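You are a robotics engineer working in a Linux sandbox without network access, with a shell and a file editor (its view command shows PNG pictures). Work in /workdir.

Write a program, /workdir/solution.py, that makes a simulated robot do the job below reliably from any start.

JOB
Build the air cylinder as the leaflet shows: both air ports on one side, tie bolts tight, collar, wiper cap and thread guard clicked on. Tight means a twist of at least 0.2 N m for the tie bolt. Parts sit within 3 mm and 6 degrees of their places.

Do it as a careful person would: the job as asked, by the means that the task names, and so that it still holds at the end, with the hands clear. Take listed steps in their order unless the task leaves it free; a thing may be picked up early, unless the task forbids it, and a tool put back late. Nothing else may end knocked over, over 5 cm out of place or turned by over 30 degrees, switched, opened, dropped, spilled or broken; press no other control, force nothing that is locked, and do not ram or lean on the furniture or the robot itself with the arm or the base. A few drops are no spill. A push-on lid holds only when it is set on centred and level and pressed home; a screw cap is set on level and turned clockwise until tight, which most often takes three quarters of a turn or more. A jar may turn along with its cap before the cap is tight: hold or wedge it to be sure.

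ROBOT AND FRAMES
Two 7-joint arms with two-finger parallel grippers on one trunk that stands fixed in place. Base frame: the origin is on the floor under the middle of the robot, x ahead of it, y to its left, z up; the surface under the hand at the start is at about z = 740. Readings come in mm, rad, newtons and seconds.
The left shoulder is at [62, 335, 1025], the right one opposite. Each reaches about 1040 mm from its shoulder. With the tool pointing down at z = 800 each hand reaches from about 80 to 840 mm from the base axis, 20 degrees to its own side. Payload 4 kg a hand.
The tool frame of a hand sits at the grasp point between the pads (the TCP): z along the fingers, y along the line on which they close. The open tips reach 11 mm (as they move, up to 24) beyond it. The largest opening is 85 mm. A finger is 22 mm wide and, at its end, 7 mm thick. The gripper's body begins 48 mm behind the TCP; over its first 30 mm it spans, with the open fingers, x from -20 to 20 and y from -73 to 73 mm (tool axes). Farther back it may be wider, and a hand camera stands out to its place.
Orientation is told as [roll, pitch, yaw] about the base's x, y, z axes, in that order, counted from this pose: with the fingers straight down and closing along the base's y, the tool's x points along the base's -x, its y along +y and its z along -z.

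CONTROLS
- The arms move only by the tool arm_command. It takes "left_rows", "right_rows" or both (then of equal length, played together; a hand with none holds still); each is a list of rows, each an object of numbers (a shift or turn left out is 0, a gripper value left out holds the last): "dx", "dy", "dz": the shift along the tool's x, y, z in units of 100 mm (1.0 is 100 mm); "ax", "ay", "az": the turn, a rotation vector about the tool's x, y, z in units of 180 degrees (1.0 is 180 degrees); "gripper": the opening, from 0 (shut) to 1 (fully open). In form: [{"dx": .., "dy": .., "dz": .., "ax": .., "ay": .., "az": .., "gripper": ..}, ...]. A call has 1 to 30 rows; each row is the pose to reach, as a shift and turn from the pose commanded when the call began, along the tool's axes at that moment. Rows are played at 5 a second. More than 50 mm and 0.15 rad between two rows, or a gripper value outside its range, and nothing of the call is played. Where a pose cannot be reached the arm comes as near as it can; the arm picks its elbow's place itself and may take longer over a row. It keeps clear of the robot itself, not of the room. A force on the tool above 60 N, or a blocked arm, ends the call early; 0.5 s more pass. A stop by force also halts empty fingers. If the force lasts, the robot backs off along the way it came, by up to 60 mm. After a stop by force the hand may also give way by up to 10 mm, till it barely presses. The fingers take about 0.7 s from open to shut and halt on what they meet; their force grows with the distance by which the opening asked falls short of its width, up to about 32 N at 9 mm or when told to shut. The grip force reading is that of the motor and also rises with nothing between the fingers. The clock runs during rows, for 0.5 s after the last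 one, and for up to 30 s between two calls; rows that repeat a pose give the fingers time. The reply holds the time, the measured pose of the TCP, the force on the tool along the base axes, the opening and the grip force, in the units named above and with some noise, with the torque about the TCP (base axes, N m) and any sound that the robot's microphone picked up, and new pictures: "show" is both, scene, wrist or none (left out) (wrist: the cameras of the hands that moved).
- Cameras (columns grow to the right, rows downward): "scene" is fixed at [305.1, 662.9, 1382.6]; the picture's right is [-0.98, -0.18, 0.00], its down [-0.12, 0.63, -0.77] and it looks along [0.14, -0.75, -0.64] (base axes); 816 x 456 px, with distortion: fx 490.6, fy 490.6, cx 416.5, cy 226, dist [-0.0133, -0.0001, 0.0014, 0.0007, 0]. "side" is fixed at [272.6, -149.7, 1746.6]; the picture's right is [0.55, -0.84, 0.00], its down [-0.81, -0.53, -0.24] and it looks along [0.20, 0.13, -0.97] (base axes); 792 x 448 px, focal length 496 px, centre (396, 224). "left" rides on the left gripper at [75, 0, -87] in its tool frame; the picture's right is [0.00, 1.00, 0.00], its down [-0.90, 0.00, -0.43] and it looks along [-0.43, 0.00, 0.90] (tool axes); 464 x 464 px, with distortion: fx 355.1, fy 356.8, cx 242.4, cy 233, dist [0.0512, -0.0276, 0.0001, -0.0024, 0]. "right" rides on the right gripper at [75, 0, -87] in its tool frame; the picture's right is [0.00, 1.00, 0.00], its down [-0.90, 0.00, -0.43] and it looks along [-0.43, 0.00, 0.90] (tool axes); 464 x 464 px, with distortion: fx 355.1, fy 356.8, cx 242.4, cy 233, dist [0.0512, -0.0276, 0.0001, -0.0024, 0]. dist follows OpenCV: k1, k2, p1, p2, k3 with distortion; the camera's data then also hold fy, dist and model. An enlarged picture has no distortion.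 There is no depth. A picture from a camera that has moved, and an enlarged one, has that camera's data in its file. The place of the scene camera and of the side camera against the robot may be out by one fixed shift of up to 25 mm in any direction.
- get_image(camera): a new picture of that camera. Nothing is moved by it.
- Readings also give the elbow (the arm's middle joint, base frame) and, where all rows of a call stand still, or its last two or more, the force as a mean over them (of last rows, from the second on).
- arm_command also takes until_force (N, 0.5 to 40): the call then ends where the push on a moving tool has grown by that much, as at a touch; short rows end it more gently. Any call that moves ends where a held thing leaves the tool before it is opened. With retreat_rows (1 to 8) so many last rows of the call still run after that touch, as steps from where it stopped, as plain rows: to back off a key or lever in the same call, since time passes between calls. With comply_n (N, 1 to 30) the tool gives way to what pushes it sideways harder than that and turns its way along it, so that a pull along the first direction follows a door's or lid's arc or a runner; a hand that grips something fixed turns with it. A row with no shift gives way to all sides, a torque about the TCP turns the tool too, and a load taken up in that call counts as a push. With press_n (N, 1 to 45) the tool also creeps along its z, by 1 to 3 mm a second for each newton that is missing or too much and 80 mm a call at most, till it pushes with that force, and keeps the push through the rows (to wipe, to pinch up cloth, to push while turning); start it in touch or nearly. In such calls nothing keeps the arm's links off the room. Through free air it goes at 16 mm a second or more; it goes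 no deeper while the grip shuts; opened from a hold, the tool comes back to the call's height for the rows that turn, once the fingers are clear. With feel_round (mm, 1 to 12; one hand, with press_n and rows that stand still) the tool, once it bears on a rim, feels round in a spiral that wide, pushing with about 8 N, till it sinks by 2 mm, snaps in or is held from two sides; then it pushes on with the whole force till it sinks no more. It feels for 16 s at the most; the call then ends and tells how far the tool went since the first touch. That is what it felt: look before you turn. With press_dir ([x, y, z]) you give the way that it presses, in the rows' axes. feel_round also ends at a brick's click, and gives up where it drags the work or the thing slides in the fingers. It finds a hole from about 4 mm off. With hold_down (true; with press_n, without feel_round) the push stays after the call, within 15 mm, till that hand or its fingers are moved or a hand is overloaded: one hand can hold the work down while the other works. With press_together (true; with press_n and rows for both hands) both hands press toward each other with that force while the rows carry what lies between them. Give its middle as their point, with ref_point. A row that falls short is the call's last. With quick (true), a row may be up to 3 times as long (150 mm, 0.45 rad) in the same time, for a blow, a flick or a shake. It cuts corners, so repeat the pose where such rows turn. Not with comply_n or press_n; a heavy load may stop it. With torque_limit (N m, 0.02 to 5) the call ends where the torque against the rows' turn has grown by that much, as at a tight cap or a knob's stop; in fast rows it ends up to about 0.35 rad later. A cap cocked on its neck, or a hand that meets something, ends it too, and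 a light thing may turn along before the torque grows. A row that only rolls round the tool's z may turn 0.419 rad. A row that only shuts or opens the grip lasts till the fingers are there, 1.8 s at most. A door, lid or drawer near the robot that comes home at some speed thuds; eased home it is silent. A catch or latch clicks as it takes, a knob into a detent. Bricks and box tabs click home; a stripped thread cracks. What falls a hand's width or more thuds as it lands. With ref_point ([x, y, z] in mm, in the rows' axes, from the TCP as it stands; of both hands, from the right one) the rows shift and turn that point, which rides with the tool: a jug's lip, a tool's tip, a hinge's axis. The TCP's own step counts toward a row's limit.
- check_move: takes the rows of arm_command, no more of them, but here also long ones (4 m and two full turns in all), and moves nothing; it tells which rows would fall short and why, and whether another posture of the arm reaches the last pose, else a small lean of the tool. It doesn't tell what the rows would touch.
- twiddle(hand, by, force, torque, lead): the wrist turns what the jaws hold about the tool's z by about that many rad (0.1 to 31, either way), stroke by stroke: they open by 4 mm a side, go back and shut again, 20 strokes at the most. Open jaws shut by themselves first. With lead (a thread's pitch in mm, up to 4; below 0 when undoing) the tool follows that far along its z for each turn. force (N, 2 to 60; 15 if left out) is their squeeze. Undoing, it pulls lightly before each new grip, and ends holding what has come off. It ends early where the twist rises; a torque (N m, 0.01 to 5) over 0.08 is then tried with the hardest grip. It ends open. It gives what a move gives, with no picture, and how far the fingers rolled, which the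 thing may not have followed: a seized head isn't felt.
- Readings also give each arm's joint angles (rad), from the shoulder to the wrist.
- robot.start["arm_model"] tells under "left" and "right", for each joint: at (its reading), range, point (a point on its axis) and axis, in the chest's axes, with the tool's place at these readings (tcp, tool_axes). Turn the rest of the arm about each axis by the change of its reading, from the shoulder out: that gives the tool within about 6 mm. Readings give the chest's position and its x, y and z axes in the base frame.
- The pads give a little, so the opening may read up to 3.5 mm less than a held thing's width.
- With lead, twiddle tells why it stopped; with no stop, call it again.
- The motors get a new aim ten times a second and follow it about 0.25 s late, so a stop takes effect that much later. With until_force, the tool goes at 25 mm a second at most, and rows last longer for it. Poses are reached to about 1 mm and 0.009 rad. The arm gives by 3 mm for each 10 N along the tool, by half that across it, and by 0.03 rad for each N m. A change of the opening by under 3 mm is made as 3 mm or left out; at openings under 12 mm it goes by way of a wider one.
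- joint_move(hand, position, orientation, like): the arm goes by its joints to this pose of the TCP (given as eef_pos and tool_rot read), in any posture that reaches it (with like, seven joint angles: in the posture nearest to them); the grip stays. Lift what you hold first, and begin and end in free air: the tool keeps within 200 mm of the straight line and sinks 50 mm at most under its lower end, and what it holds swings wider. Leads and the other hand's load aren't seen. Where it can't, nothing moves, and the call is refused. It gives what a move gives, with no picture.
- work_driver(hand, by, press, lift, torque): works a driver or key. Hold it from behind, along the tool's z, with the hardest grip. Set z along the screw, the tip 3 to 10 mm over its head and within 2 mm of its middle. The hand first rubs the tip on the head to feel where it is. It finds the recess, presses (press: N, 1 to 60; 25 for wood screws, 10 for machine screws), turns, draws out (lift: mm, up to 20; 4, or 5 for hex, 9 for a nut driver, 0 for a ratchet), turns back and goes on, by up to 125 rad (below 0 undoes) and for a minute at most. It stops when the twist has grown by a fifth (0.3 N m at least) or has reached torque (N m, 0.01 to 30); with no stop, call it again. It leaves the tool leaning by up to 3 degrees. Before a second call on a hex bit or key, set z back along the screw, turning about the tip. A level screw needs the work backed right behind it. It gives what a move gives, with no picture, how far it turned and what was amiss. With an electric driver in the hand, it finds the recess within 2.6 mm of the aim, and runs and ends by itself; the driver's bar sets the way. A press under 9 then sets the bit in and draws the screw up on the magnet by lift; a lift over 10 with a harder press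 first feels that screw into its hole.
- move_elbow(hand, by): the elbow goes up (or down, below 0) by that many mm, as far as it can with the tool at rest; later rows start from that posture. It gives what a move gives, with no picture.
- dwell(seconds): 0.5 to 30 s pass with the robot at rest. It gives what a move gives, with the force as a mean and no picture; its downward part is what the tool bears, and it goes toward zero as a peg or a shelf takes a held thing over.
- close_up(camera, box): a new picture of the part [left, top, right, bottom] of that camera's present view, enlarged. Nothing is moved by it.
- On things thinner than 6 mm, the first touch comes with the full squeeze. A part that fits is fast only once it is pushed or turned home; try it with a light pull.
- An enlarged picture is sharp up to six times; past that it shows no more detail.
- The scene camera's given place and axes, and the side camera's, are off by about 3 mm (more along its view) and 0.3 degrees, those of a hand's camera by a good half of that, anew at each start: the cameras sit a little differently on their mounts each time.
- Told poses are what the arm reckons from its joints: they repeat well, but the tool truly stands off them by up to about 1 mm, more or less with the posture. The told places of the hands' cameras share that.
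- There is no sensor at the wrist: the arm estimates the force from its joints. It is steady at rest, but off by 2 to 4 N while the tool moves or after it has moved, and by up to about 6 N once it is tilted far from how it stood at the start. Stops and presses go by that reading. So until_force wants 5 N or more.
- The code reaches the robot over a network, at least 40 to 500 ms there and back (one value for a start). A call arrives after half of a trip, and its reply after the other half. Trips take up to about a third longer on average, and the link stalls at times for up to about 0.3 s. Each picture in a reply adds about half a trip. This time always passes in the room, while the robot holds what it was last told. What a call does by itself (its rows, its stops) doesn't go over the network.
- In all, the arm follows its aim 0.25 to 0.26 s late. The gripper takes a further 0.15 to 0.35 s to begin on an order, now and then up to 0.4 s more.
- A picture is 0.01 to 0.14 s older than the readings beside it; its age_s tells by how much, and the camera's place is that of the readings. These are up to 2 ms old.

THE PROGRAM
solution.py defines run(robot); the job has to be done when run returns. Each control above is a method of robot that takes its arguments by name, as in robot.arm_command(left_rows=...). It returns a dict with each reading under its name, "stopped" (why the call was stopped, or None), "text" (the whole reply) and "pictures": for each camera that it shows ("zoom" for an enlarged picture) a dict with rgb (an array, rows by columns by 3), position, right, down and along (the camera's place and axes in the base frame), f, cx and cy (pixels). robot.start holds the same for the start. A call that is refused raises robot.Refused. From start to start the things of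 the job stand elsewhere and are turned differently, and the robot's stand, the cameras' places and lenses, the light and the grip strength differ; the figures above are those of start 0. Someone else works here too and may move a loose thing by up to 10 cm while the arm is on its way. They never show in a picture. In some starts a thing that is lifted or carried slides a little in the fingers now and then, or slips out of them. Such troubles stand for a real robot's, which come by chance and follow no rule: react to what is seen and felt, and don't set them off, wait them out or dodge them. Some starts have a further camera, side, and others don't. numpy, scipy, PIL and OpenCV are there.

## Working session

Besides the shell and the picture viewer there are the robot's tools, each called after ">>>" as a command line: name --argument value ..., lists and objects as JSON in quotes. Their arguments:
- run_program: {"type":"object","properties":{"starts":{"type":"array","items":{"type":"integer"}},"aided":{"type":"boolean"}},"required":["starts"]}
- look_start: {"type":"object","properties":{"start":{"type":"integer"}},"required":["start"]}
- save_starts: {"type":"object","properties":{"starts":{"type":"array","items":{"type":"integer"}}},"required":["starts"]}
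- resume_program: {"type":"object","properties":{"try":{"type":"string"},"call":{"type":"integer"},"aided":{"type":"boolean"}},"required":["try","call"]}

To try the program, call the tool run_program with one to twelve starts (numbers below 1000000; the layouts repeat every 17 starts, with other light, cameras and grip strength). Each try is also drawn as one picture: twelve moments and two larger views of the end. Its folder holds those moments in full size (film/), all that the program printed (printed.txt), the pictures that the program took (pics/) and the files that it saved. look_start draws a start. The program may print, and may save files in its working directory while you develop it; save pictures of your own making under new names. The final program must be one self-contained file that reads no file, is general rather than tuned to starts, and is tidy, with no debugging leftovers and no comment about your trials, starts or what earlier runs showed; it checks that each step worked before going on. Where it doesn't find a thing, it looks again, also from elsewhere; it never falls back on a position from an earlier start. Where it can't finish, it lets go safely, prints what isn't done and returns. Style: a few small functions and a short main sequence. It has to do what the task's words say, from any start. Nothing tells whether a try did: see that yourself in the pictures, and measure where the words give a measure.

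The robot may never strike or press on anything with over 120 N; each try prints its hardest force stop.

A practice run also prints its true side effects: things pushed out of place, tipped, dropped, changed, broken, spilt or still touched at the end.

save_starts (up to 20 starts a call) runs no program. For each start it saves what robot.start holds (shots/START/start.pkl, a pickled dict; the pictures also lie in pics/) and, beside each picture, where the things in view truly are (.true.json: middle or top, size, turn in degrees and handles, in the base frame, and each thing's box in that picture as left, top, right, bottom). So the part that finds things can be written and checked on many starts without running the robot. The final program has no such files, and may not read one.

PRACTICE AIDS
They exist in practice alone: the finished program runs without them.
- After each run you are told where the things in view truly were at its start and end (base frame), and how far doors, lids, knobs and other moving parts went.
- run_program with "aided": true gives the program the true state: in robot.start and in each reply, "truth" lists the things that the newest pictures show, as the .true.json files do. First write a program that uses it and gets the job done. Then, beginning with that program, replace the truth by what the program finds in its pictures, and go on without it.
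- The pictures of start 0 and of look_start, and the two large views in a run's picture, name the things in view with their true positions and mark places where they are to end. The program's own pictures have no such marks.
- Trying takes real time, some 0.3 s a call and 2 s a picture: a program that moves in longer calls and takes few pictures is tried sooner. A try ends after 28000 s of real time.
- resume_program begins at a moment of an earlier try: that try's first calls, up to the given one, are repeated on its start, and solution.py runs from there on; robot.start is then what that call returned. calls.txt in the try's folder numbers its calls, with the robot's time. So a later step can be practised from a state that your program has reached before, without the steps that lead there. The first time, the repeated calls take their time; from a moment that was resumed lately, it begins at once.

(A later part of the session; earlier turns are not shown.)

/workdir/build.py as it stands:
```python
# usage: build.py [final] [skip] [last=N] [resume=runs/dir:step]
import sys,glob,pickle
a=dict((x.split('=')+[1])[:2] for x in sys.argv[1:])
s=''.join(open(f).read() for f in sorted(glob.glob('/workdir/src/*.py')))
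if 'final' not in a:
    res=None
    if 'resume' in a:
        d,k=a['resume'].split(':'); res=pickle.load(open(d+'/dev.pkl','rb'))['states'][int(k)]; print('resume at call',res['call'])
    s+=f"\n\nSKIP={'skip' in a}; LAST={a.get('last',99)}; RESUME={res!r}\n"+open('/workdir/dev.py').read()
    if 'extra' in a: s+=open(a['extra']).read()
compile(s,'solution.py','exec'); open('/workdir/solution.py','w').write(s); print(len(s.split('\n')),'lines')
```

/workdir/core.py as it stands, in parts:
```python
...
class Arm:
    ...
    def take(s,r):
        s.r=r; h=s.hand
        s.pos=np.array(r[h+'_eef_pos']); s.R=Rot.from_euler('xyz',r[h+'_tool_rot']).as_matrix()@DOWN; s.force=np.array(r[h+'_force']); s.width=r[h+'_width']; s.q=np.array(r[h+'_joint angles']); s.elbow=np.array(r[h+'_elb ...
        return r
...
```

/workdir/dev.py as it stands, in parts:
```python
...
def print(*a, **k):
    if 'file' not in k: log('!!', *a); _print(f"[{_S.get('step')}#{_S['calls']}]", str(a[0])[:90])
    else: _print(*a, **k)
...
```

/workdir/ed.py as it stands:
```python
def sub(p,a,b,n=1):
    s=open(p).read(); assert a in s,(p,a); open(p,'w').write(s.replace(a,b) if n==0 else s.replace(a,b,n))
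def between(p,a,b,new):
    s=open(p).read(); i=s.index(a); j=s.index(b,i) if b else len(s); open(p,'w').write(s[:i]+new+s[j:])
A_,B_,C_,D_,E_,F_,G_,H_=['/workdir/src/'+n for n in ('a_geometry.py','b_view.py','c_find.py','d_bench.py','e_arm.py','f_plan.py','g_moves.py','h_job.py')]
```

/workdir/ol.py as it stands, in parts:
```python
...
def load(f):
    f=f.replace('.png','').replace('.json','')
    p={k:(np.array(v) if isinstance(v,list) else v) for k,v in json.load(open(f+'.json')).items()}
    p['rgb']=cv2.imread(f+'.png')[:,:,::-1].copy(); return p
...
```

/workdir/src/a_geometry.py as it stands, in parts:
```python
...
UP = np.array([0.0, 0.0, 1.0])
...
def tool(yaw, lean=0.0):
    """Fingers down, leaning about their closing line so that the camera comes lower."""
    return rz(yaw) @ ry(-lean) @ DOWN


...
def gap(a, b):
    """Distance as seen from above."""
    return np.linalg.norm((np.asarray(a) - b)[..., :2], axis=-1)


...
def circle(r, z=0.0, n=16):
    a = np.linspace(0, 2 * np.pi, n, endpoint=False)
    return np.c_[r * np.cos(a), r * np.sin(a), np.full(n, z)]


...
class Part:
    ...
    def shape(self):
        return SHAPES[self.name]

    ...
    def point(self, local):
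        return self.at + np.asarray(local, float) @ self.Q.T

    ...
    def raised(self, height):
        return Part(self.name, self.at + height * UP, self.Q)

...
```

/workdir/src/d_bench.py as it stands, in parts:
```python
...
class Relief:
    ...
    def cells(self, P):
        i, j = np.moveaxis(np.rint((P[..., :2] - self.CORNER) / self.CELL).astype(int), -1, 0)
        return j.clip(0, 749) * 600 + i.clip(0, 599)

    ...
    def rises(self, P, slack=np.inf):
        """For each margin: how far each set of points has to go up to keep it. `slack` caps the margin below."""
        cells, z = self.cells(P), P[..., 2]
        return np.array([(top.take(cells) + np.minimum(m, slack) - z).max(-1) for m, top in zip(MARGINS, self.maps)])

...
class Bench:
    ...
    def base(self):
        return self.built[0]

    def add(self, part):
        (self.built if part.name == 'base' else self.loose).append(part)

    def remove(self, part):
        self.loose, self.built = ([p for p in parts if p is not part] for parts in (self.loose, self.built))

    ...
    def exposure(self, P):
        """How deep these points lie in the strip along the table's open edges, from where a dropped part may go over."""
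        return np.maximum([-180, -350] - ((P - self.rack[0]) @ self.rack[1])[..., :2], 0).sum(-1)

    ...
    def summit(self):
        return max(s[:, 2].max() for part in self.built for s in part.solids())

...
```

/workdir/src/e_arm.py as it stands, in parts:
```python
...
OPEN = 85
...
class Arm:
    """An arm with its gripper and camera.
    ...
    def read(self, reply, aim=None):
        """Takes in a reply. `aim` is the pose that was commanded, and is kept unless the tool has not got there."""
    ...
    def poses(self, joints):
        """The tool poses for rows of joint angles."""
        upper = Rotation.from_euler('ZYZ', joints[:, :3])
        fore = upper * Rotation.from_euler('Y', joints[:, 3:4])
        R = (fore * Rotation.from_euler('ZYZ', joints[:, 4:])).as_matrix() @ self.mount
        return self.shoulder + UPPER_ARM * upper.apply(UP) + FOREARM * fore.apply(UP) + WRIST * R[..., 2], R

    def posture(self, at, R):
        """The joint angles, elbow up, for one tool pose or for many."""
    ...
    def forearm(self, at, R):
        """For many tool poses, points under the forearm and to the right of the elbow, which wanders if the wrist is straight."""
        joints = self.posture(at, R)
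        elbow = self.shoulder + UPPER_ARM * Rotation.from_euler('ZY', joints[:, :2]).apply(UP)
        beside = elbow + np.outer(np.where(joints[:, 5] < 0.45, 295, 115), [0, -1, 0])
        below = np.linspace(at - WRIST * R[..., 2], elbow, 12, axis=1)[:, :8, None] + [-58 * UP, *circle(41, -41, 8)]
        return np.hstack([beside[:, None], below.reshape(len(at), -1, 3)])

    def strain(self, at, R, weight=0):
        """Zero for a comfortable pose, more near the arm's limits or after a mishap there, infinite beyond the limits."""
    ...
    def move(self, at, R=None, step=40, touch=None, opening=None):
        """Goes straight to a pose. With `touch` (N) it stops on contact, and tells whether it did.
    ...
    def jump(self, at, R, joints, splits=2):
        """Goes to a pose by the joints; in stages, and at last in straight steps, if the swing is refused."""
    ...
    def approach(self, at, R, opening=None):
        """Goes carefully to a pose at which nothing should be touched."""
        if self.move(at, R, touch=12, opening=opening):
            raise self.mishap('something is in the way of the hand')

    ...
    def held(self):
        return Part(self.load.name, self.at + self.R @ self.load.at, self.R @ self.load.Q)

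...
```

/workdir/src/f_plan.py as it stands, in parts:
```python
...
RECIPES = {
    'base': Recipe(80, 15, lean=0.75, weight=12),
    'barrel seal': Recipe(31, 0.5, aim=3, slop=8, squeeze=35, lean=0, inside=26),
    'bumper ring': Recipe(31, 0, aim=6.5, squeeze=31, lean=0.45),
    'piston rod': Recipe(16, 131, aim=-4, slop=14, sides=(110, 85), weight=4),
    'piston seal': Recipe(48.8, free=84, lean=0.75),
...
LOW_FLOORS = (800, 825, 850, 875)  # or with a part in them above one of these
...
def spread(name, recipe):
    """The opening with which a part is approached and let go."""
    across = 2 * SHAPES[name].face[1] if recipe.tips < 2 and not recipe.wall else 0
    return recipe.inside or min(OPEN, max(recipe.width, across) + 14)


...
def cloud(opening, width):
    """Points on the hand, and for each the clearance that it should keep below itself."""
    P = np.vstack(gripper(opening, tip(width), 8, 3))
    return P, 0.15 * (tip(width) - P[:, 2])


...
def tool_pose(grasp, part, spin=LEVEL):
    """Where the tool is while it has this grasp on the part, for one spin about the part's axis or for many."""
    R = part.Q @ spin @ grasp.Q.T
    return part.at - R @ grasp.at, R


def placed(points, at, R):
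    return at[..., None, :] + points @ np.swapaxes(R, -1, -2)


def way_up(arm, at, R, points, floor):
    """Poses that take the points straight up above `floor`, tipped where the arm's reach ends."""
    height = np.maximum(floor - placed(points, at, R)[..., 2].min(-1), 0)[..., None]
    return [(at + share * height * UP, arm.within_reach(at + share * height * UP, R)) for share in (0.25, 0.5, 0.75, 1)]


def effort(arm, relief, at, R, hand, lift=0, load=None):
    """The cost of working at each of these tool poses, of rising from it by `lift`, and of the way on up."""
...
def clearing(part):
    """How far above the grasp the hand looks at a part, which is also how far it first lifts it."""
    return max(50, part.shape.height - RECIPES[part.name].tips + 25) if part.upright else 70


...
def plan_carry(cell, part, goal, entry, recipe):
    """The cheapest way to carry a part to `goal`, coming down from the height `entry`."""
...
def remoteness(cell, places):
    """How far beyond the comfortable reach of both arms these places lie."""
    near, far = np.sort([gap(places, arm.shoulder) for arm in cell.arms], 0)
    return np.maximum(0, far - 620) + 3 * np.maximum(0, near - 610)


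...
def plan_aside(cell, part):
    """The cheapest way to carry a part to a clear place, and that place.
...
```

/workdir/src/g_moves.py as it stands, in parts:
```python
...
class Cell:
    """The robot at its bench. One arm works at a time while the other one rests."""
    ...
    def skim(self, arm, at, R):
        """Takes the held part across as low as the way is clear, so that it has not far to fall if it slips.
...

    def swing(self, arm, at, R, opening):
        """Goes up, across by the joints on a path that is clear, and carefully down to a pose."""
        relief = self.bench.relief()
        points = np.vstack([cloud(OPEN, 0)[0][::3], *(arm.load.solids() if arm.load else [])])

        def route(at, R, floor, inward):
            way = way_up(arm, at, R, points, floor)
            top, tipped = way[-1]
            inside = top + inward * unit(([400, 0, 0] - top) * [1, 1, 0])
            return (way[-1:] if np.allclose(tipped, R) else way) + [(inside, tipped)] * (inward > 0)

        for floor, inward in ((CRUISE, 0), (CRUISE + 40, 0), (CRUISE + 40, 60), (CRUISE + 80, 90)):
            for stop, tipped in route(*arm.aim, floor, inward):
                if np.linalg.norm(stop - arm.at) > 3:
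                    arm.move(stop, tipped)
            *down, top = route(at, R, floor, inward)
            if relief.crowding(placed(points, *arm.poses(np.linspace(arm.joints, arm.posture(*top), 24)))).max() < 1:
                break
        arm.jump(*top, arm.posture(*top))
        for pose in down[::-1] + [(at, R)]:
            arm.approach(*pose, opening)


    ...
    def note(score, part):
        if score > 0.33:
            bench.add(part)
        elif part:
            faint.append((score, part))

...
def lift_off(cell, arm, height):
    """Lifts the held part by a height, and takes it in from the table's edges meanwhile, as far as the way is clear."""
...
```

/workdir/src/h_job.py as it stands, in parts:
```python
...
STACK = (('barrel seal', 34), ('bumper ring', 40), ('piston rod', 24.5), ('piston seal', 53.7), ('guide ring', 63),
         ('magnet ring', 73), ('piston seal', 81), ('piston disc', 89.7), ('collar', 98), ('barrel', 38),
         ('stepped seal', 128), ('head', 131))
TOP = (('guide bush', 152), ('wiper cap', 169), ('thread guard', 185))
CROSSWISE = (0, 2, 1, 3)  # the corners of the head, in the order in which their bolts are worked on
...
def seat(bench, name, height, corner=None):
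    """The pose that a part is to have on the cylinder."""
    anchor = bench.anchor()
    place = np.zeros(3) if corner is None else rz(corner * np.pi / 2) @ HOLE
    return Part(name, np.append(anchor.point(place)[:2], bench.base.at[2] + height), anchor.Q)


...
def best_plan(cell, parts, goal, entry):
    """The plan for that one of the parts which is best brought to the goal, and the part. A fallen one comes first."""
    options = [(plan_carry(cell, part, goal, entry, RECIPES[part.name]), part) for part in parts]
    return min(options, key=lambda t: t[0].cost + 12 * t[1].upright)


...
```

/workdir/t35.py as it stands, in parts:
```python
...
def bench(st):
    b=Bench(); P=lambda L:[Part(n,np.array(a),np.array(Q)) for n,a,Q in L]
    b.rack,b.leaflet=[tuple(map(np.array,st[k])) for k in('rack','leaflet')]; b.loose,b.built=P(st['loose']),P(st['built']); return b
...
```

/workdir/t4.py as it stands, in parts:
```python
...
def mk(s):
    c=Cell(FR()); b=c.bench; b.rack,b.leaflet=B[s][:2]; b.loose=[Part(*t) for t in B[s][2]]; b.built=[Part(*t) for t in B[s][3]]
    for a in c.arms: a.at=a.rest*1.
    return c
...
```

```bash
cd /workdir && cat > t49.py <<'E'
# offline test of the low carry
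from t4 import *
def mv(self,at,R=None,**k):
    R=self.aim[1] if R is None else R
    if not np.isfinite(self.strain(at,R)): self.bad=True
    self.at,self.R,self.aim,self.joints=at,R,(at,R),self.posture(at,R); return False
def jp(self,at,R,joints,splits=2):
    self.note=(self.held().at[2],self.at,at,abs(joints-self.joints).max()); mv(self,at,R)
Arm.move=mv; Arm.jump=jp
def carry(c,part,plan,goal,entry):
    b=c.bench; arm=plan.arm; arm.load=None; arm.bad=False; arm.note=None
    at,R=tool_pose(plan.grasp,part); mv(arm,at,R); b.remove(part); arm.carry(part); arm.release=spread(part.name,plan.recipe); mv(arm,at+20*UP); lift_off(c,arm,clearing(part)-20)
    t=time.time(); r=c.skim(arm,*tool_pose(arm.load,goal.raised(entry+12-goal.at[2]),plan.spin)); t=time.time()-t
    s='HIGH' if arm.note is None else f'{arm.note[0]-740:.0f}'+('' if r else f's{b.exposure(arm.held().middle):.0f}')
    s+='!'*arm.bad+(f'({t:.0f}s)' if t>2 else ''); arm.load=None; mv(arm,arm.rest*1.,tool(np.pi)); return s
def one(s):
    c=mk(s); b=c.bench; out=[f'L{s%17} x{b.rack[0][0]:.0f}']; base=b.base
    if remoteness(c,base.at)>80:
        p,g=plan_aside(c,base); out.append(f'MOVE {g.at[:2].round()} {p.cost:.1f} '+carry(c,base,p,g,740)); b.add(g)
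    for name,h,*corner in [*STACK,*[('tie bolt',30,k) for k in CROSSWISE],*TOP]:
        goal=seat(b,name,h,*corner); entry=b.summit()
        plan,part=best_plan(c,[p for p in b.loose if p.name==name],goal,entry); line=name.split()[-1][:3]+':'
        if plan.cost>8:
            d,g=plan_aside(c,part)
            if d.cost<plan.cost-6: line+='['+carry(c,part,d,g,740)+']'; b.add(g); part=g; plan=plan_carry(c,g,goal,entry,RECIPES[name])
        out.append(line+carry(c,part,plan,goal,entry)); b.built.append(goal)
    return ' '.join(out)
if __name__=='__main__':
    from multiprocessing import Pool
    for r in Pool(2).imap(one,sorted(B,key=lambda s:s%17)): print(r,flush=True)
E
time python3 t49.py
```

```text
L0 x564 sea:HIGH rin:85 rod:85 sea:110s2 rin:135s2 rin:HIGH sea:110s2 dis:60s0 col:60s0 bar:60s0 sea:135s0 hea:60s2 bol:85s0 bol:85s0 bol:85s0 bol:85s0 bus:110s0 cap:[60]135s0 gua:60s0
L1 x562 sea:HIGH rin:85 rod:135 sea:85s0 rin:135s0 rin:60s0 sea:110s0 dis:135s0 col:110s0 bar:60s0 sea:60s0 hea:60s0 bol:HIGH bol:HIGH bol:HIGH bol:85s0 bus:85s0 cap:HIGH gua:135s0
L2 x671 sea:HIGH rin:85 rod:110 sea:110s19 rin:110s17 rin:60s0 sea:60s0 dis:60s0 col:85s0 bar:60s0 sea:60s0 hea:60s17 bol:HIGH bol:85s0 bol:85s0 bol:85s0 bus:85s0 cap:85s0 gua:85s0
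L3 x668 sea:HIGH rin:85 rod:85 sea:60s0 rin:135s0 rin:HIGH sea:110s0 dis:60s0 col:60s0 bar:85s0 sea:60s0 hea:HIGH bol:85s0 bol:HIGH bol:85s0 bol:85s0 bus:85s0 cap:135s0 gua:135s0
L4 x564 sea:HIGH rin:85 rod:85 sea:135s0 rin:HIGH rin:85s0 sea:135s0 dis:HIGH col:HIGH bar:60s0 sea:60s0 hea:110s0 bol:HIGH bol:85s0 bol:85s0 bol:85s0 bus:110s0 cap:135s0 gua:HIGH
L5 x716 sea:HIGH rin:135 rod:85 sea:60s0 rin:HIGH rin:60s0 sea:60s0 dis:85s0 col:60s0 bar:60s0 sea:60s0 hea:HIGH bol:HIGH bol:85s0 bol:110s0 bol:85s0 bus:110s0 cap:60s0 gua:60s0
L6 x716 MOVE [544.  86.] 2.7 HIGH sea:HIGH rin:85 rod:HIGH sea:110s0 rin:HIGH rin:110s57 sea:110s0 dis:60s0 col:60s0 bar:60s0 sea:60s0 hea:110s0 bol:HIGH bol:85s0 bol:85s0 bol:85s0 bus:110s0 cap:HIGH gua:135s0
L7 x714 MOVE [542. -62.] 2.0 60 sea:HIGH rin:85 rod:85 sea:85s0 rin:60s0 rin:135s0 sea:HIGH dis:60s0 col:60s0 bar:60s0 sea:60s0 hea:135s57 bol:HIGH bol:85s0 bol:85s27 bol:85s0 bus:85s0 cap:135s0 gua:60s0
L8 x566 sea:HIGH rin:HIGH rod:85 sea:60s0 rin:110s40 rin:60s0 sea:85s0 dis:HIGH col:60s40 bar:60s0 sea:135s0 hea:60s0 bol:HIGH bol:HIGH bol:HIGH bol:85s0 bus:110s0 cap:HIGH gua:85s0
L10 x714 MOVE [638.  15.] 6.0 85 sea:HIGH rin:85 rod:85 sea:60s0 rin:110s0 rin:135s0 sea:110s9 dis:HIGH col:60s0 bar:60s0 sea:60s0 hea:HIGH bol:85s0 bol:85s0 bol:85s0 bol:110s0 bus:HIGH cap:[HIGH]HIGH gua:60s0
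L12 x713 sea:HIGH rin:85 rod:HIGH sea:HIGH rin:110s0 rin:60s0 sea:110s147 dis:HIGH col:60s0 bar:60s0 sea:60s0 hea:85s34 bol:HIGH bol:85s0 bol:85s0 bol:85s0 bus:135s34 cap:135s0 gua:60s0
L13 x665 sea:HIGH rin:85 rod:HIGH sea:110s0 rin:110s0 rin:110s78 sea:110s60 dis:HIGH col:110s0 bar:60s0 sea:60s0 hea:HIGH bol:HIGH bol:85s0 bol:HIGH bol:85s0 bus:60s0 cap:HIGH gua:85s0
L15 x716 sea:HIGH rin:85 rod:85 sea:60s0 rin:110s0 rin:85s0 sea:110s0 dis:60s0 col:110s0 bar:60s0 sea:60s0 hea:60s43 bol:HIGH bol:85s0 bol:110s0 bol:85s0 bus:HIGH cap:[HIGH]HIGH gua:85s0
L16 x664 sea:HIGH rin:135 rod:[HIGH]HIGH sea:60s0 rin:110s0 rin:60s0 sea:85s0 dis:85s0 col:110s0 bar:60s0 sea:110s0 hea:85s0 bol:HIGH bol:85s0 bol:85s0 bol:85s0 bus:HIGH cap:60s0 gua:135s0
real	1m3.860s
user	1m55.584s
sys	0m1.769s
```

```bash
cd /workdir && cat > t50.py <<'E'
from t49 import *
import t49
def diag(self,arm,at,R):
    relief, hand, turns = self.bench.relief(), cloud(OPEN, 0), np.array([R] * 12)
    points = np.vstack([hand[0][::3], arm.load.point(arm.load.shape.bulk)])
    height = placed(points, at, R)[:, 2].min(); short = 130 * (height > 875); floor=825
    arm.move(*way_up(arm, *arm.aim, points, floor)[-1])
    ends = at + circle(short, floor - height, 12)
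    ways = arm.poses(np.linspace(arm.joints, arm.posture(ends, turns), 40).reshape(-1, 7))
    P=placed(points,*ways); r=relief.rises(P)[-1].reshape(40,-1); f=relief.rises(arm.forearm(*ways))[-1].reshape(40,-1)
    e=effort(arm, relief, ends, turns, hand, 0, arm.load)
    ok=np.isfinite(e)&(r.max(0)<-10)&(f.max(0)<-10)
    if not ok.any():
        k=np.argmin(np.maximum(r,f).max(0)+1000*~np.isfinite(e)+np.maximum(r,f).clip(-10).mean(0)); i=r[:,k].argmax(); X=P.reshape(40,12,-1,3)[i,k]; top=relief.maps[-1].take(relief.cells(X)); j=(top-X[:,2]).argmax()
        print(f'  {arm.load.name:13} start {r[0,k]:.0f} end {r[-1,k]:.0f} worst {r[i,k]:.0f}@{i} top {top[j]:.0f} z {X[j,2]:.0f} pt {points[j].round()} fore {f[:,k].max():.0f} sag {floor-P.reshape(40,12,-1,3)[:,k,:,2].min():.0f} nfin {np.isfinite(e).sum()}')
    return False
Cell.skim=diag
for s in sorted(B,key=lambda s:s%17)[:6]: print(s%17); t49.one(s)
E
time python3 t50.py
```

```text
0
  barrel seal   start 68 end -16 worst 68@0 top 905 z 861 pt [-18.  46. -11.] fore -189 sag 0 nfin 12
  piston seal   start -60 end -52 worst -9@19 top 758 z 790 pt [-6.  6. 39.] fore -89 sag 35 nfin 5
  guide ring    start -33 end -52 worst 14@26 top 758 z 767 pt [-5. -9. 38.] fore -89 sag 62 nfin 5
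  magnet ring   start 44 end -36 worst 49@7 top 940 z 915 pt [  77.  -32. -165.] fore -53 sag 28 nfin 9
  piston seal   start -61 end -52 worst -1@23 top 758 z 782 pt [-5. -9. 38.] fore -89 sag 44 nfin 5
  stepped seal  start 35 end -61 worst 35@0 top 874 z 863 pt [-18.  72. -11.] fore -202 sag -0 nfin 12
  guide bush    start -51 end 2 worst 2@38 top 930 z 953 pt [ 99. -15. -85.] fore -313 sag 0 nfin 8
  wiper cap     start -61 end 18 worst 18@39 top 930 z 936 pt [-55. -18. -85.] fore -178 sag -0 nfin 12
1
  barrel seal   start 68 end -16 worst 68@0 top 905 z 861 pt [-18.  46. -11.] fore -189 sag 0 nfin 12
  piston rod    start -61 end -13 worst 32@30 top 836 z 828 pt [  7. -17. 157.] fore -295 sag 0 nfin 12
  guide ring    start -44 end -42 worst 16@9 top 778 z 786 pt [-6.  3. 39.] fore -216 sag 63 nfin 9
  piston seal   start 12 end -42 worst 12@1 top 905 z 918 pt [  77.    0. -165.] fore -87 sag 0 nfin 8
  piston disc   start 16 end -61 worst 16@3 top 924 z 933 pt [-55.  18. -85.] fore -262 sag 0 nfin 10
  collar        start -43 end -45 worst 3@7 top 905 z 926 pt [  99.  -15. -105.] fore -288 sag 9 nfin 12
  tie bolt      start -19 end -61 worst 103@2 top 905 z 826 pt [  0.   6. 167.] fore -315 sag 0 nfin 12
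  tie bolt      start -19 end -61 worst 102@2 top 905 z 827 pt [-12.   6. 167.] fore -252 sag 0 nfin 12
  tie bolt      start -19 end -61 worst 103@4 top 905 z 826 pt [ -6. -11. 165.] fore -330 sag 0 nfin 10
  wiper cap     start 111 end 43 worst 117@22 top 930 z 837 pt [ -4. -56.  11.] fore -163 sag 6 nfin 10
  thread guard  start -61 end 30 worst 30@39 top 930 z 924 pt [ 99.  15. -85.] fore -166 sag 2 nfin 9
2
  barrel seal   start 68 end -16 worst 82@2 top 905 z 847 pt [-11.  56.   3.] fore -189 sag 0 nfin 12
  piston rod    start -61 end -13 worst -10@34 top 788 z 822 pt [-35.  -6. 125.] fore -232 sag 7 nfin 12
  piston seal   start -28 end -61 worst -2@22 top 740 z 766 pt [-5.  9. 38.] fore -174 sag 59 nfin 11
  guide ring    start -37 end -52 worst 6@19 top 740 z 758 pt [-6.  0. 39.] fore -228 sag 67 nfin 8
  tie bolt      start -19 end -61 worst 104@1 top 905 z 825 pt [-10.  -0. 167.] fore -329 sag 0 nfin 12
3
  barrel seal   start 68 end -16 worst 68@0 top 905 z 861 pt [ 18.  46. -11.] fore -189 sag 0 nfin 12
  guide ring    start -61 end -61 worst 13@18 top 751 z 762 pt [-6.  6. 39.] fore -253 sag 63 nfin 9
  magnet ring   start -10 end 68 worst 68@39 top 940 z 897 pt [-18. -65. -81.] fore -111 sag -0 nfin 10
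  piston seal   start -61 end -46 worst 7@15 top 751 z 768 pt [-3. 15. 36.] fore -245 sag 57 nfin 9
  head          start -61 end -4 worst 86@17 top 874 z 811 pt [41. 15. 69.] fore -168 sag 14 nfin 11
  tie bolt      start -19 end -61 worst 104@1 top 905 z 825 pt [-23. -13. 165.] fore -274 sag 0 nfin 10
  wiper cap     start 18 end -61 worst 18@0 top 930 z 936 pt [-55.   4. -85.] fore -165 sag -0 nfin 12
  thread guard  start -59 end 19 worst 19@39 top 930 z 935 pt [-55. -18. -85.] fore -166 sag 0 nfin 12
4
  barrel seal   start 68 end -16 worst 68@0 top 905 z 861 pt [-18.  46. -11.] fore -189 sag 0 nfin 12
  piston seal   start 21 end 7 worst 28@30 top 836 z 832 pt [ 99. -15. -85.] fore -174 sag 68 nfin 8
  guide ring    start -61 end 45 worst 101@19 top 916 z 838 pt [ 99.  15. -85.] fore -92 sag 94 nfin 9
  piston seal   start -61 end 7 worst 13@35 top 836 z 847 pt [ 18. -46. -33.] fore -174 sag 65 nfin 8
  piston disc   start 70 end -32 worst 70@0 top 905 z 859 pt [-18.  59. -11.] fore -198 sag 0 nfin 7
  collar        start -61 end -0 worst 71@9 top 905 z 858 pt [ 18. -72. -11.] fore -187 sag 3 nfin 9
  head          start -61 end -31 worst -4@9 top 905 z 933 pt [ 99. -15. -85.] fore -205 sag 10 nfin 8
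  tie bolt      start -19 end -59 worst 103@2 top 905 z 827 pt [-12.   6. 167.] fore -280 sag 0 nfin 12
  guide bush    start -61 end 2 worst 2@39 top 930 z 953 pt [-55. -18. -85.] fore -181 sag 0 nfin 12
  wiper cap     start -48 end 18 worst 18@39 top 930 z 936 pt [-55. -18. -85.] fore -171 sag 0 nfin 8
  thread guard  start -61 end 15 worst 89@13 top 930 z 865 pt [ 18.  72. -11.] fore -341 sag 0 nfin 8
5
  barrel seal   start 68 end -16 worst 68@0 top 905 z 861 pt [-18.  46. -11.] fore -189 sag -0 nfin 12
  bumper ring   start 19 end -16 worst 19@0 top 820 z 825 pt [-14.  14.  24.] fore -274 sag 0 nfin 12
  guide ring    start 80 end -52 worst 88@8 top 905 z 841 pt [-18.  72. -11.] fore -274 sag 18 nfin 11
  head          start -61 end 13 worst 90@10 top 888 z 821 pt [25. 28. 72.] fore -135 sag 5 nfin 9
  tie bolt      start -19 end -61 worst 104@2 top 905 z 826 pt [ 61.  -6. 157.] fore -441 sag 0 nfin 11
  tie bolt      start -19 end -52 worst 2@7 top 782 z 804 pt [ 82.  11. 147.] fore -225 sag 21 nfin 6
  guide bush    start -61 end 2 worst 2@39 top 930 z 953 pt [ 65. -15. -85.] fore -355 sag 0 nfin 10
real	0m41.932s
user	0m41.433s
sys	0m0.687s
```

```bash
cd /workdir && python3 - <<'E'
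from ed import *
between(G_,"        relief, hand, turns = self.bench.relief(), cloud(OPEN, 0)","    def swing(","""        relief, hand = self.bench.relief(), cloud(round(arm.width), round(arm.width))
        points = np.vstack([hand[0][::3], arm.load.point(arm.load.shape.bulk)])
        height = placed(points, at, R)[:, 2].min()
        short = height > LOW_FLOORS[-1]
        places = at + (np.vstack([circle(130, 0, 12), circle(190)]) if short else np.zeros((1, 3)))
        exposure, turns = self.bench.exposure(places + R @ arm.load.middle), np.array([R] * len(places))
        for floor in LOW_FLOORS:
            rising = way_up(arm, *arm.aim, points, floor)[-1]
            if np.linalg.norm(rising[0] - arm.at) > 3:
                arm.move(*rising)
            ends = places + (floor - height) * UP
            ways = arm.poses(np.linspace(arm.joints, arm.posture(ends, turns), 40).reshape(-1, 7))
            rises = relief.rises(np.hstack([placed(points, *ways), arm.forearm(*ways)]))[-1].reshape(40, -1)
            costs = effort(arm, relief, ends, turns, hand, 0, arm.load) + exposure / 25 + gap(ends, at) / 50
            costs[(rises.max(0) > -10) | (short * exposure > 45)] = np.inf
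            if np.isfinite(costs.min()):
                arm.jump(ends[costs.argmin()], R, arm.posture(ends[costs.argmin()], R))
                if not short:
                    arm.approach(at, R)
                return not short
        return False

""")
sub('t49.py',"arm.carry(part); arm.release","arm.carry(part); arm.width=max(plan.recipe.width,plan.recipe.squeeze); arm.release",1)
E
time python3 t49.py
```

```text
L0 x564 sea:HIGH rin:85 rod:85 sea:85s10 rin:110s10 rin:HIGH sea:85s10 dis:60s0 col:60s0 bar:60s0 sea:60s0 hea:60s2 bol:85s0 bol:85s0 bol:85s0 bol:85s0 bus:85s0 cap:[60]60s0 gua:60s0
L1 x562 sea:HIGH rin:85 rod:135 sea:85s0 rin:135s0 rin:60s0 sea:110s0 dis:110s0 col:85s5 bar:60s0 sea:60s0 hea:60s0 bol:HIGH bol:HIGH bol:85s0 bol:85s0 bus:60s0 cap:HIGH gua:60s0
L2 x671 sea:HIGH rin:85 rod:110 sea:110s19 rin:110s17 rin:60s0 sea:60s0 dis:60s0 col:85s0 bar:60s0 sea:60s0 hea:60s17 bol:HIGH bol:85s0 bol:85s0 bol:85s0 bus:85s0 cap:60s0 gua:85s0
L3 x668 sea:HIGH rin:85 rod:85 sea:60s0 rin:110s0 rin:60s0 sea:110s0 dis:60s0 col:60s0 bar:85s0 sea:60s0 hea:HIGH bol:85s0 bol:HIGH bol:85s0 bol:85s0 bus:85s0 cap:135s0 gua:85s0
L4 x564 sea:HIGH rin:85 rod:85 sea:110s40 rin:HIGH rin:85s0 sea:110s40 dis:135s0 col:135s0 bar:60s0 sea:60s0 hea:85s0 bol:HIGH bol:85s0 bol:85s0 bol:85s0 bus:60s0 cap:85s0 gua:110s40
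L5 x716 sea:HIGH rin:135 rod:85 sea:60s0 rin:HIGH rin:60s0 sea:60s0 dis:85s0 col:60s0 bar:60s0 sea:60s0 hea:HIGH bol:HIGH bol:85s0 bol:110s0 bol:85s0 bus:60s5 cap:60s0 gua:60s0
L6 x716 MOVE [544.  86.] 2.7 HIGH sea:HIGH rin:85 rod:HIGH sea:110s0 rin:HIGH rin:110s0 sea:110s0 dis:60s0 col:60s0 bar:60s0 sea:60s0 hea:85s0 bol:85s3 bol:85s0 bol:85s0 bol:85s0 bus:60s0 cap:HIGH gua:85s0
L7 x714 MOVE [542. -62.] 2.0 60 sea:HIGH rin:85 rod:85 sea:85s0 rin:60s0 rin:135s0 sea:135s0 dis:60s0 col:60s0 bar:60s0 sea:60s0 hea:85s0 bol:HIGH bol:85s0 bol:85s27 bol:85s0 bus:60s0 cap:60s0 gua:60s0
L8 x566 sea:HIGH rin:85 rod:85 sea:60s0 rin:110s40 rin:60s0 sea:85s0 dis:110s40 col:60s40 bar:60s0 sea:135s0 hea:60s0 bol:HIGH bol:85s0 bol:85s0 bol:85s0 bus:60s0 cap:60s0 gua:60s0
L10 x714 MOVE [638.  15.] 6.0 85 sea:HIGH rin:85 rod:85 sea:60s0 rin:110s0 rin:135s0 sea:110s9 dis:110s30 col:60s0 bar:60s0 sea:60s0 hea:HIGH bol:85s0 bol:85s0 bol:85s0 bol:110s0 bus:HIGH cap:[HIGH]HIGH gua:60s0
L12 x713 sea:HIGH rin:85 rod:HIGH sea:HIGH rin:110s0 rin:60s0 sea:HIGH dis:HIGH col:60s0 bar:60s0 sea:60s0 hea:60s0 bol:HIGH bol:85s0 bol:85s0 bol:85s0 bus:60s0 cap:60s0 gua:60s0
L13 x665 sea:HIGH rin:85 rod:HIGH sea:110s0 rin:110s0 rin:135s0 sea:135s0 dis:HIGH col:60s14 bar:60s0 sea:60s0 hea:85s0 bol:HIGH bol:85s0 bol:HIGH bol:85s0 bus:60s0 cap:HIGH gua:85s0
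L15 x716 sea:HIGH rin:85 rod:85 sea:60s0 rin:110s0 rin:85s0 sea:85s0 dis:60s0 col:60s0 bar:60s0 sea:60s0 hea:60s0 bol:85s8 bol:85s0 bol:110s0 bol:85s0 bus:60s0 cap:[HIGH]60s0 gua:60s0
L16 x664 sea:HIGH rin:135 rod:[HIGH]HIGH sea:60s0 rin:110s0 rin:60s0 sea:60s0 dis:85s0 col:85s0 bar:60s0 sea:60s0 hea:60s0 bol:HIGH bol:85s0 bol:85s0 bol:85s0 bus:135s0 cap:60s0 gua:85s0
real	1m2.114s
user	1m54.234s
sys	0m2.986s
```

```bash
cd /workdir && python3 - <<'E'
from ed import *
sub(G_,"short * exposure > 45","short * exposure > 20",1)
E
python3 t4.py > t4_new.txt; diff <(sed 's/ t[0-9]*$//' t4_after.txt) <(sed 's/ t[0-9]*$//' t4_new.txt); python3 t49.py
```

```text
7c7
< L6 base [ 622. -230.] rem 174 MOVE [532.  86.] 2.5 sea:r2.3 rin:l1.1/0.07 rod:r2.9/0.43 sea:r3.0/0.75 rin:r5.9/0.75 rin:l3.4/0.75 sea:l3.1/0.75 dis:l1.7/0.15 col:r1.1 bar:l1.3 sea:r4.7 hea:l0.8 bol:r1.7/0.15 bol:r2.8/0.45 bol:r3.4/0.30 bol:r2.4/0.15 bus:l3.1/0.07 cap:l2.9 gua:r2.7/0.15
---
> L6 base [ 622. -230.] rem 174 MOVE [544.  86.] 2.7 sea:r2.3 rin:l1.1/0.07 rod:r2.9/0.43 sea:r3.0/0.75 rin:r5.9/0.75 rin:l3.4/0.75 sea:l3.0/0.75 dis:l1.7/0.15 col:r1.1 bar:l1.3 sea:r4.7 hea:l0.8 bol:r1.8/0.15 bol:r2.8/0.45 bol:r3.5/0.45 bol:r2.5/0.15 bus:l3.1/0.07 cap:l2.9 gua:r2.7/0.15
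10c10
< L10 base [710.  31.] rem 439 MOVE [638.  15.] 6.0 sea:r1.9 rin:r0.8/0.07 rod:r1.3/0.07 sea:r3.0/0.75 rin:r3.0/0.75 rin:l3.4/0.75 sea:l3.0/0.75 dis:r1.6/0.07 col:l1.3/0.07 bar:l1.2/0.15 sea:l3.1 hea:r5.4/0.45 bol:l4.5/0.60 bol:r2.4/0.30 bol:r3.0/0.45 bol:r3.9/0.60 bus:l5.7/0.30 cap:NONE[563. -16.][aside 2.6/0.30 [494.   3.] then 2.8] gua:r2.0/0.15
---
> L10 base [710.  31.] rem 439 MOVE [638.  15.] 6.0 sea:r1.9 rin:r0.8/0.07 rod:r1.3/0.07 sea:r3.0/0.75 rin:r3.0/0.75 rin:l3.4/0.75 sea:l3.0/0.75 dis:r1.6/0.07 col:l1.3/0.07 bar:l1.2/0.15 sea:l3.1 hea:r5.4/0.45 bol:l4.5/0.60 bol:r2.4/0.30 bol:r3.0/0.45 bol:r3.9/0.60 bus:l5.7/0.30 cap:NONE[563. -16.][aside 2.6/0.30 [518.  15.] then 2.9] gua:r2.0/0.15
14c14
< L16 base [554. -17.] rem 0 sea:r0.9 rin:l0.9 rod:NONE[ 724. -405.][aside 3.4/0.28 [489. 165.] then 3.0] sea:l3.1/0.75 rin:r3.5/0.60 rin:l3.0/0.75 sea:r3.1/0.60 dis:r1.8/0.30 col:r2.1/0.07 bar:l1.5/0.07 sea:l5.1 hea:r1.1 bol:r1.9/0.30 bol:r2.1/0.15 bol:r1.8/0.15 bol:r1.9/0.15 bus:l2.9 cap:r2.9/0.07 gua:r2.0/0.15
---
> L16 base [554. -17.] rem 0 sea:r0.9 rin:l0.9 rod:NONE[ 724. -405.][aside 4.9/0.28 [561. 201.] then 3.8] sea:l3.1/0.75 rin:r3.5/0.60 rin:l3.0/0.75 sea:r3.1/0.60 dis:r1.8/0.30 col:r2.1/0.07 bar:l1.5/0.07 sea:l5.1 hea:r1.1 bol:r1.9/0.30 bol:r2.1/0.15 bol:r1.8/0.15 bol:r1.9/0.15 bus:l2.9 cap:r2.9/0.07 gua:r2.0/0.15
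L0 x564 sea:HIGH rin:85 rod:85 sea:85s10 rin:110s10 rin:HIGH sea:85s10 dis:60s0 col:60s0 bar:60s0 sea:60s0 hea:60s2 bol:85s0 bol:85s0 bol:85s0 bol:85s0 bus:85s0 cap:[60]60s0 gua:60s0
L1 x562 sea:HIGH rin:85 rod:135 sea:85s0 rin:135s0 rin:60s0 sea:110s0 dis:110s0 col:85s5 bar:60s0 sea:60s0 hea:60s0 bol:HIGH bol:HIGH bol:85s0 bol:85s0 bus:60s0 cap:HIGH gua:60s0
L2 x671 sea:HIGH rin:85 rod:110 sea:110s19 rin:110s17 rin:60s0 sea:60s0 dis:60s0 col:85s0 bar:60s0 sea:60s0 hea:60s17 bol:HIGH bol:85s0 bol:85s0 bol:85s0 bus:85s0 cap:60s0 gua:85s0
L3 x668 sea:HIGH rin:85 rod:85 sea:60s0 rin:110s0 rin:60s0 sea:110s0 dis:60s0 col:60s0 bar:85s0 sea:60s0 hea:HIGH bol:85s0 bol:HIGH bol:85s0 bol:85s0 bus:85s0 cap:135s0 gua:85s0
L4 x564 sea:HIGH rin:85 rod:85 sea:135s0 rin:HIGH rin:85s0 sea:135s0 dis:135s0 col:135s0 bar:60s0 sea:60s0 hea:85s0 bol:HIGH bol:85s0 bol:85s0 bol:85s0 bus:60s0 cap:85s0 gua:135s0
L5 x716 sea:HIGH rin:135 rod:85 sea:60s0 rin:HIGH rin:60s0 sea:60s0 dis:85s0 col:60s0 bar:60s0 sea:60s0 hea:HIGH bol:HIGH bol:85s0 bol:110s0 bol:85s0 bus:60s5 cap:60s0 gua:60s0
L6 x716 MOVE [544.  86.] 2.7 HIGH sea:HIGH rin:85 rod:HIGH sea:110s0 rin:HIGH rin:110s0 sea:110s0 dis:60s0 col:60s0 bar:60s0 sea:60s0 hea:85s0 bol:85s3 bol:85s0 bol:85s0 bol:85s0 bus:60s0 cap:HIGH gua:85s0
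L7 x714 MOVE [542. -62.] 2.0 60 sea:HIGH rin:85 rod:85 sea:85s0 rin:60s0 rin:135s0 sea:135s0 dis:60s0 col:60s0 bar:60s0 sea:60s0 hea:85s0 bol:HIGH bol:85s0 bol:85s0 bol:85s0 bus:60s0 cap:60s0 gua:60s0
L8 x566 sea:HIGH rin:85 rod:85 sea:60s0 rin:135s0 rin:60s0 sea:85s0 dis:135s0 col:110s0 bar:60s0 sea:135s0 hea:60s0 bol:HIGH bol:85s0 bol:85s0 bol:85s0 bus:60s0 cap:60s0 gua:60s0
L10 x714 MOVE [638.  15.] 6.0 85 sea:HIGH rin:85 rod:85 sea:60s0 rin:110s0 rin:135s0 sea:110s9 dis:135s0 col:60s0 bar:60s0 sea:60s0 hea:HIGH bol:85s0 bol:85s0 bol:85s0 bol:110s0 bus:HIGH cap:[HIGH]HIGH gua:60s0
L12 x713 sea:HIGH rin:85 rod:HIGH sea:HIGH rin:110s0 rin:60s0 sea:HIGH dis:HIGH col:60s0 bar:60s0 sea:60s0 hea:60s0 bol:HIGH bol:85s0 bol:85s0 bol:85s0 bus:60s0 cap:60s0 gua:60s0
L13 x665 sea:HIGH rin:85 rod:HIGH sea:110s0 rin:110s0 rin:135s0 sea:135s0 dis:HIGH col:60s14 bar:60s0 sea:60s0 hea:85s0 bol:HIGH bol:85s0 bol:HIGH bol:85s0 bus:60s0 cap:HIGH gua:85s0
L15 x716 sea:HIGH rin:85 rod:85 sea:60s0 rin:110s0 rin:85s0 sea:85s0 dis:60s0 col:60s0 bar:60s0 sea:60s0 hea:60s0 bol:85s8 bol:85s0 bol:110s0 bol:85s0 bus:60s0 cap:[HIGH]60s0 gua:60s0
L16 x664 sea:HIGH rin:135 rod:[HIGH]HIGH sea:60s0 rin:110s0 rin:60s0 sea:60s0 dis:85s0 col:85s0 bar:60s0 sea:60s0 hea:60s0 bol:HIGH bol:85s0 bol:85s0 bol:85s0 bus:135s0 cap:60s0 gua:85s0
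```

```bash
cd /workdir && python3 - <<'E'
import glob,re,numpy as np
for d in sorted(glob.glob('runs/0[3-6]*')):
    try: L=open(d+'/log.txt').read().split('\n')
    except Exception: continue
    if any('DROP' in l for l in L) or int(d.split('start')[1])>=200: continue
    prev=None; step=''; tr=''
    for l in L:
        if l.startswith('==== step'): step=' '.join(l.split()[2:6])
        if l.startswith('!! Trouble'): tr=l[12:]
        if l.startswith('<< survey'):
            items=[(n.strip(),np.array(p.split(),float)) for n,p in re.findall(r'([a-z ]+) \[([-\d. ]+)\] \d',l.split('rack',1)[1].split(']',1)[1])]
            items=[(n,p) for n,p in items if p[2]<760]
            if prev:
                mv=[(n,int(min(np.linalg.norm((p-q)[:2]) for m,q in prev if m==n))) for n,p in items if any(m==n for m,q in prev)]
                mv=[x for x in mv if x[1]>15]
                if mv and 'slipped' not in tr and 'fingers' not in tr.replace('fingers missed',''): print(d[5:],step,'|',tr,'|',mv)
            prev=items
E
```

```text
030_start34 1 mount ('barrel seal', | the barrel seal is not seen on the cylinder | [('piston rod', 298)]
030_start34 1 mount ('barrel seal', | the barrel seal is not found | [('piston rod', 298)]
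030_start36 3 mount ('piston rod', | the piston rod does not go in | [('piston rod', 514)]
032_start34 4 mount ('piston seal', | it found no way there; nothing moved | [('piston seal', 221)]
032_start35 1 mount ('barrel seal', | the left hand falls short of its goal | [('barrel seal', 221), ('head', 66)]
032_start35 5 mount ('guide ring', | it found no way there; nothing moved | [('guide ring', 94)]
033_start34 3 mount ('piston rod', | the fingers missed the piston rod | [('piston rod', 99)]
033_start34 3 mount ('piston rod', | the piston rod is not where it was | [('piston rod', 92)]
033_start36 14 mount ('tie bolt', | the tie bolt is not where it was | [('tie bolt', 18), ('tie bolt', 192)]
033_start36 14 mount ('tie bolt', | the tie bolt is not where it was | [('tie bolt', 32), ('tie bolt', 289)]
033_start37 13 mount ('tie bolt', | the tie bolt is not where it was | [('tie bolt', 47)]
035_start38 14 mount ('tie bolt', | the tie bolt is not home | [('tie bolt', 112)]
035_start38 16 mount ('tie bolt', | the tie bolt is not seen on the cylinder | [('tie bolt', 168)]
035_start38 16 mount ('tie bolt', | the tie bolt is not where it was | [('tie bolt', 48)]
035_start38 16 mount ('tie bolt', | the fingers missed the tie bolt | [('tie bolt', 49)]
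035_start38 16 mount ('tie bolt', | the tie bolt is not where it was | [('tie bolt', 49)]
035_start40 3 mount ('piston rod', | the piston rod is not where it was | [('base', 396), ('piston rod', 451)]
035_start40 3 mount ('piston rod', | the fingers missed the piston rod | [('piston rod', 102)]
035_start40 3 mount ('piston rod', | the piston rod is not where it was | [('piston rod', 91)]
035_start40 3 mount ('piston rod', | the fingers missed the piston rod | [('piston rod', 100)]
035_start40 3 mount ('piston rod', | the fingers missed the piston rod | [('piston rod', 96)]
035_start40 3 mount ('piston rod', | the piston rod is not where it was | [('piston rod', 283)]
035_start41 14 mount ('tie bolt', | the tie bolt is not home | [('base', 183)]
035_start41 14 mount ('tie bolt', | the tie bolt is not home | [('tie bolt', 110)]
035_start41 14 mount ('tie bolt', | the tie bolt is not home | [('tie bolt', 325)]
035_start41 14 mount ('tie bolt', | the tie bolt is not home | [('tie bolt', 111)]
036_start43 14 mount ('tie bolt', | a tie bolt is not found | [('tie bolt', 372)]
036_start45 1 mount ('barrel seal', | the cylinder does not stand where it stood | [('base', 27)]
036_start45 6 mount ('magnet ring', | the fingers missed the magnet ring | [('magnet ring', 80)]
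036_start48 16 mount ('tie bolt', | the tie bolt does not go in | [('tie bolt', 45)]
037_start53 4 mount ('piston seal', | the fingers missed the piston seal | [('piston seal', 99)]
037_start59 20 mount ('thread guard', | the thread guard is not where it was | [('thread guard', 109)]
039_start74 3 mount ('piston rod', | no arm can bring the piston rod to the cylinder | [('base', 338)]
039_start83 8 mount ('piston disc', | the fingers missed the piston disc | [('piston disc', 70)]
039_start84 5 mount ('guide ring', | the fingers missed the guide ring | [('guide ring', 85)]
041_start85 4 thread guard |  | [('thread guard', 287)]
041_start85 5 head |  | [('head', 391)]
041_start87 3 wiper cap |  | [('wiper cap', 160)]
041_start87 5 head |  | [('wiper cap', 68), ('head', 298)]
041_start88 3 wiper cap |  | [('wiper cap', 210)]
041_start88 5 head |  | [('wiper cap', 52)]
041_start89 3 wiper cap |  | [('wiper cap', 171)]
041_start89 4 thread guard |  | [('thread guard', 21)]
043_start85 4 stepped seal flip |  | [('stepped seal', 188)]
043_start92 1 barrel seal lean |  | [('base', 83)]
046_start92 4 task () call | dropped | [('base', 84)]
047_start105 18 mount ('guide bush', | the fingers missed the guide bush | [('guide bush', 95)]
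047_start106 6 mount ('magnet ring', | the fingers missed the magnet ring | [('magnet ring', 75)]
047_start108 7 mount ('piston seal', | the piston seal is not where it was | [('base', 344), ('piston seal', 79)]
049_start110 10 mount ('barrel', 38) | the barrel is not where it was | [('barrel', 79)]
049_start111 0 get_ready () call | the head is not where it was | [('head', 63)]
049_start117 6 mount ('magnet ring', | the magnet ring is not where it was | [('magnet ring', 51)]
049_start118 2 mount ('bumper ring', | the bumper ring is not where it was | [('bumper ring', 60)]
061_start133 2 mount ('bumper ring', | the bumper ring is not where it was | [('bumper ring', 90)]
061_start135 11 mount ('stepped seal', | the stepped seal is not where it was | [('stepped seal', 101)]
061_start137 7 mount ('piston seal', | the fingers missed the piston seal | [('piston seal', 69)]
061_start140 18 mount ('guide bush', | the guide bush is not where it was | [('guide bush', 83)]
067_start142 20 mount ('thread guard', | the fingers missed the thread guard | [('base', 342), ('thread guard', 70)]
067_start149 11 mount ('stepped seal', | the stepped seal is not where it was | [('stepped seal', 82)]
```

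```bash
cd /workdir && python3 build.py last=5
```

```text
2086 lines
```

>>> run_program --starts '[142,152]'

```text
start 142: the program ran to its end; ended at 868 s after 352 calls; force stops 0; side effects: none; picture: runs/068_start142/film.png
truly, at the start (base frame, mm): cylinder base middle [616.0, -235.0, 762.0], turned -60.0 degrees; barrel seal middle [715.0, -40.0, 755.0], turned -90.0 degrees; bumper ring middle [491.0, 211.0, 744.0], turned -171.0 degrees; piston rod middle [697.0, -440.0, 812.0], turned 86.0 degrees; piston seal middle [474.0, 279.0, 744.0], turned -176.0 degrees; guide ring middle [827.0, -166.0, 745.0], turned 28.0 degrees; magnet ring middle [559.0, 294.0, 744.0], turned 78.0 degrees; piston seal middle [453.0, -362.0, 744.0], turned 173.0 degrees; piston disc middle [745.0, 94.0, 744.0], turned -77.0 degrees; cylinder barrel middle [738.0, 299.0, 788.0], turned -8.0 degrees; stepped seal middle [624.0, -2.0, 745.0], turned -37.0 degrees; cylinder head middle [461.0, -18.0, 759.0], turned -176.0 degrees; guide bush middle [750.0, 202.0, 753.0], turned 72.0 degrees; tie bolt middle [716.0, -111.0, 826.0], turned -90.0 degrees; tie bolt middle [716.0, -167.0, 826.0], turned -90.0 degrees; tie bolt middle [716.0, -223.0, 826.0], turned -90.0 degrees
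truly, at the end (base frame, mm): cylinder base middle [527.0, 81.0, 762.0], turned -60.0 degrees; barrel seal middle [534.0, 85.0, 776.0], turned 165.0 degrees; bumper ring middle [535.0, 85.0, 784.0], turned -81.0 degrees; piston rod middle [534.0, 85.0, 852.0], turned -69.0 degrees; piston seal middle [474.0, 279.0, 744.0], turned -176.0 degrees; guide ring middle [534.0, 86.0, 808.0], turned 58.0 degrees; magnet ring middle [559.0, 294.0, 744.0], turned 78.0 degrees; piston seal middle [534.0, 86.0, 798.0], turned 7.0 degrees; piston disc middle [745.0, 94.0, 744.0], turned -77.0 degrees; cylinder barrel middle [738.0, 299.0, 788.0], turned -8.0 degrees; stepped seal middle [624.0, -2.0, 745.0], turned -37.0 degrees; cylinder head middle [461.0, -18.0, 759.0], turned -176.0 degrees; guide bush middle [750.0, 202.0, 753.0], turned 72.0 degrees; tie bolt middle [716.0, -111.0, 826.0], turned -90.0 degrees; tie bolt middle [716.0, -167.0, 826.0], turned -90.0 degrees; tie bolt middle [716.0, -223.0, 826.0], turned -90.0 degrees
[4#221] Trouble: the fingers missed the piston seal
[6#349] Not done: mount the magnet ring; mount the piston seal; mount the piston disc; mount the c
MB 384 t 868.2 real 479 calls 352

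start 152: the program ran to its end; ended at 1210 s after 462 calls; force stops 0; side effects: none; picture: runs/068_start152/film.png
truly, at the start (base frame, mm): cylinder base middle [557.0, -6.0, 762.0], turned 179.0 degrees; barrel seal middle [665.0, -90.0, 755.0], turned -90.0 degrees; bumper ring middle [710.0, 132.0, 744.0], turned -137.0 degrees; piston rod middle [810.0, -404.0, 756.0], turned 81.0 degrees; piston seal middle [539.0, 122.0, 744.0], turned -74.0 degrees; guide ring middle [545.0, -179.0, 745.0], turned 94.0 degrees; magnet ring middle [635.0, 116.0, 744.0], turned -174.0 degrees; piston seal middle [445.0, -102.0, 744.0], turned -143.0 degrees; piston disc middle [406.0, -313.0, 744.0], turned 63.0 degrees; cylinder barrel middle [699.0, 29.0, 788.0], turned -76.0 degrees; stepped seal middle [447.0, 124.0, 745.0], turned 79.0 degrees; cylinder head middle [523.0, -320.0, 759.0], turned -115.0 degrees; guide bush middle [376.0, -8.0, 753.0], turned 178.0 degrees; tie bolt middle [666.0, -161.0, 826.0], turned -90.0 degrees; tie bolt middle [666.0, -217.0, 826.0], turned -90.0 degrees; tie bolt middle [666.0, -273.0, 826.0], turned -90.0 degrees
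truly, at the end (base frame, mm): cylinder base middle [557.0, -6.0, 762.0], turned 179.0 degrees; barrel seal middle [557.0, -14.0, 776.0], turned 44.0 degrees; bumper ring middle [557.0, -15.0, 784.0], turned 87.0 degrees; piston rod middle [557.0, -14.0, 852.0], turned -111.0 degrees; piston seal middle [556.0, -14.0, 798.0], turned -75.0 degrees; guide ring middle [557.0, -15.0, 808.0], turned 123.0 degrees; magnet ring middle [635.0, 116.0, 744.0], turned -174.0 degrees; piston seal middle [445.0, -102.0, 744.0], turned -143.0 degrees; piston disc middle [406.0, -313.0, 744.0], turned 63.0 degrees; cylinder barrel middle [699.0, 29.0, 788.0], turned -76.0 degrees; stepped seal middle [447.0, 124.0, 745.0], turned 79.0 degrees; cylinder head middle [523.0, -320.0, 759.0], turned -115.0 degrees; guide bush middle [376.0, -8.0, 753.0], turned 178.0 degrees; tie bolt middle [666.0, -161.0, 826.0], turned -90.0 degrees; tie bolt middle [666.0, -217.0, 826.0], turned -90.0 degrees; tie bolt middle [666.0, -273.0, 826.0], turned -90.0 degrees
[2#118] Trouble: the bumper ring is not where it was
[2#221] Trouble: the bumper ring is not home
[2#273] Trouble: the fingers missed the bumper ring
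[6#459] Not done: mount the magnet ring; mount the piston seal; mount the piston disc; mount the c
MB 384 t 1210.0 real 630 calls 462
```

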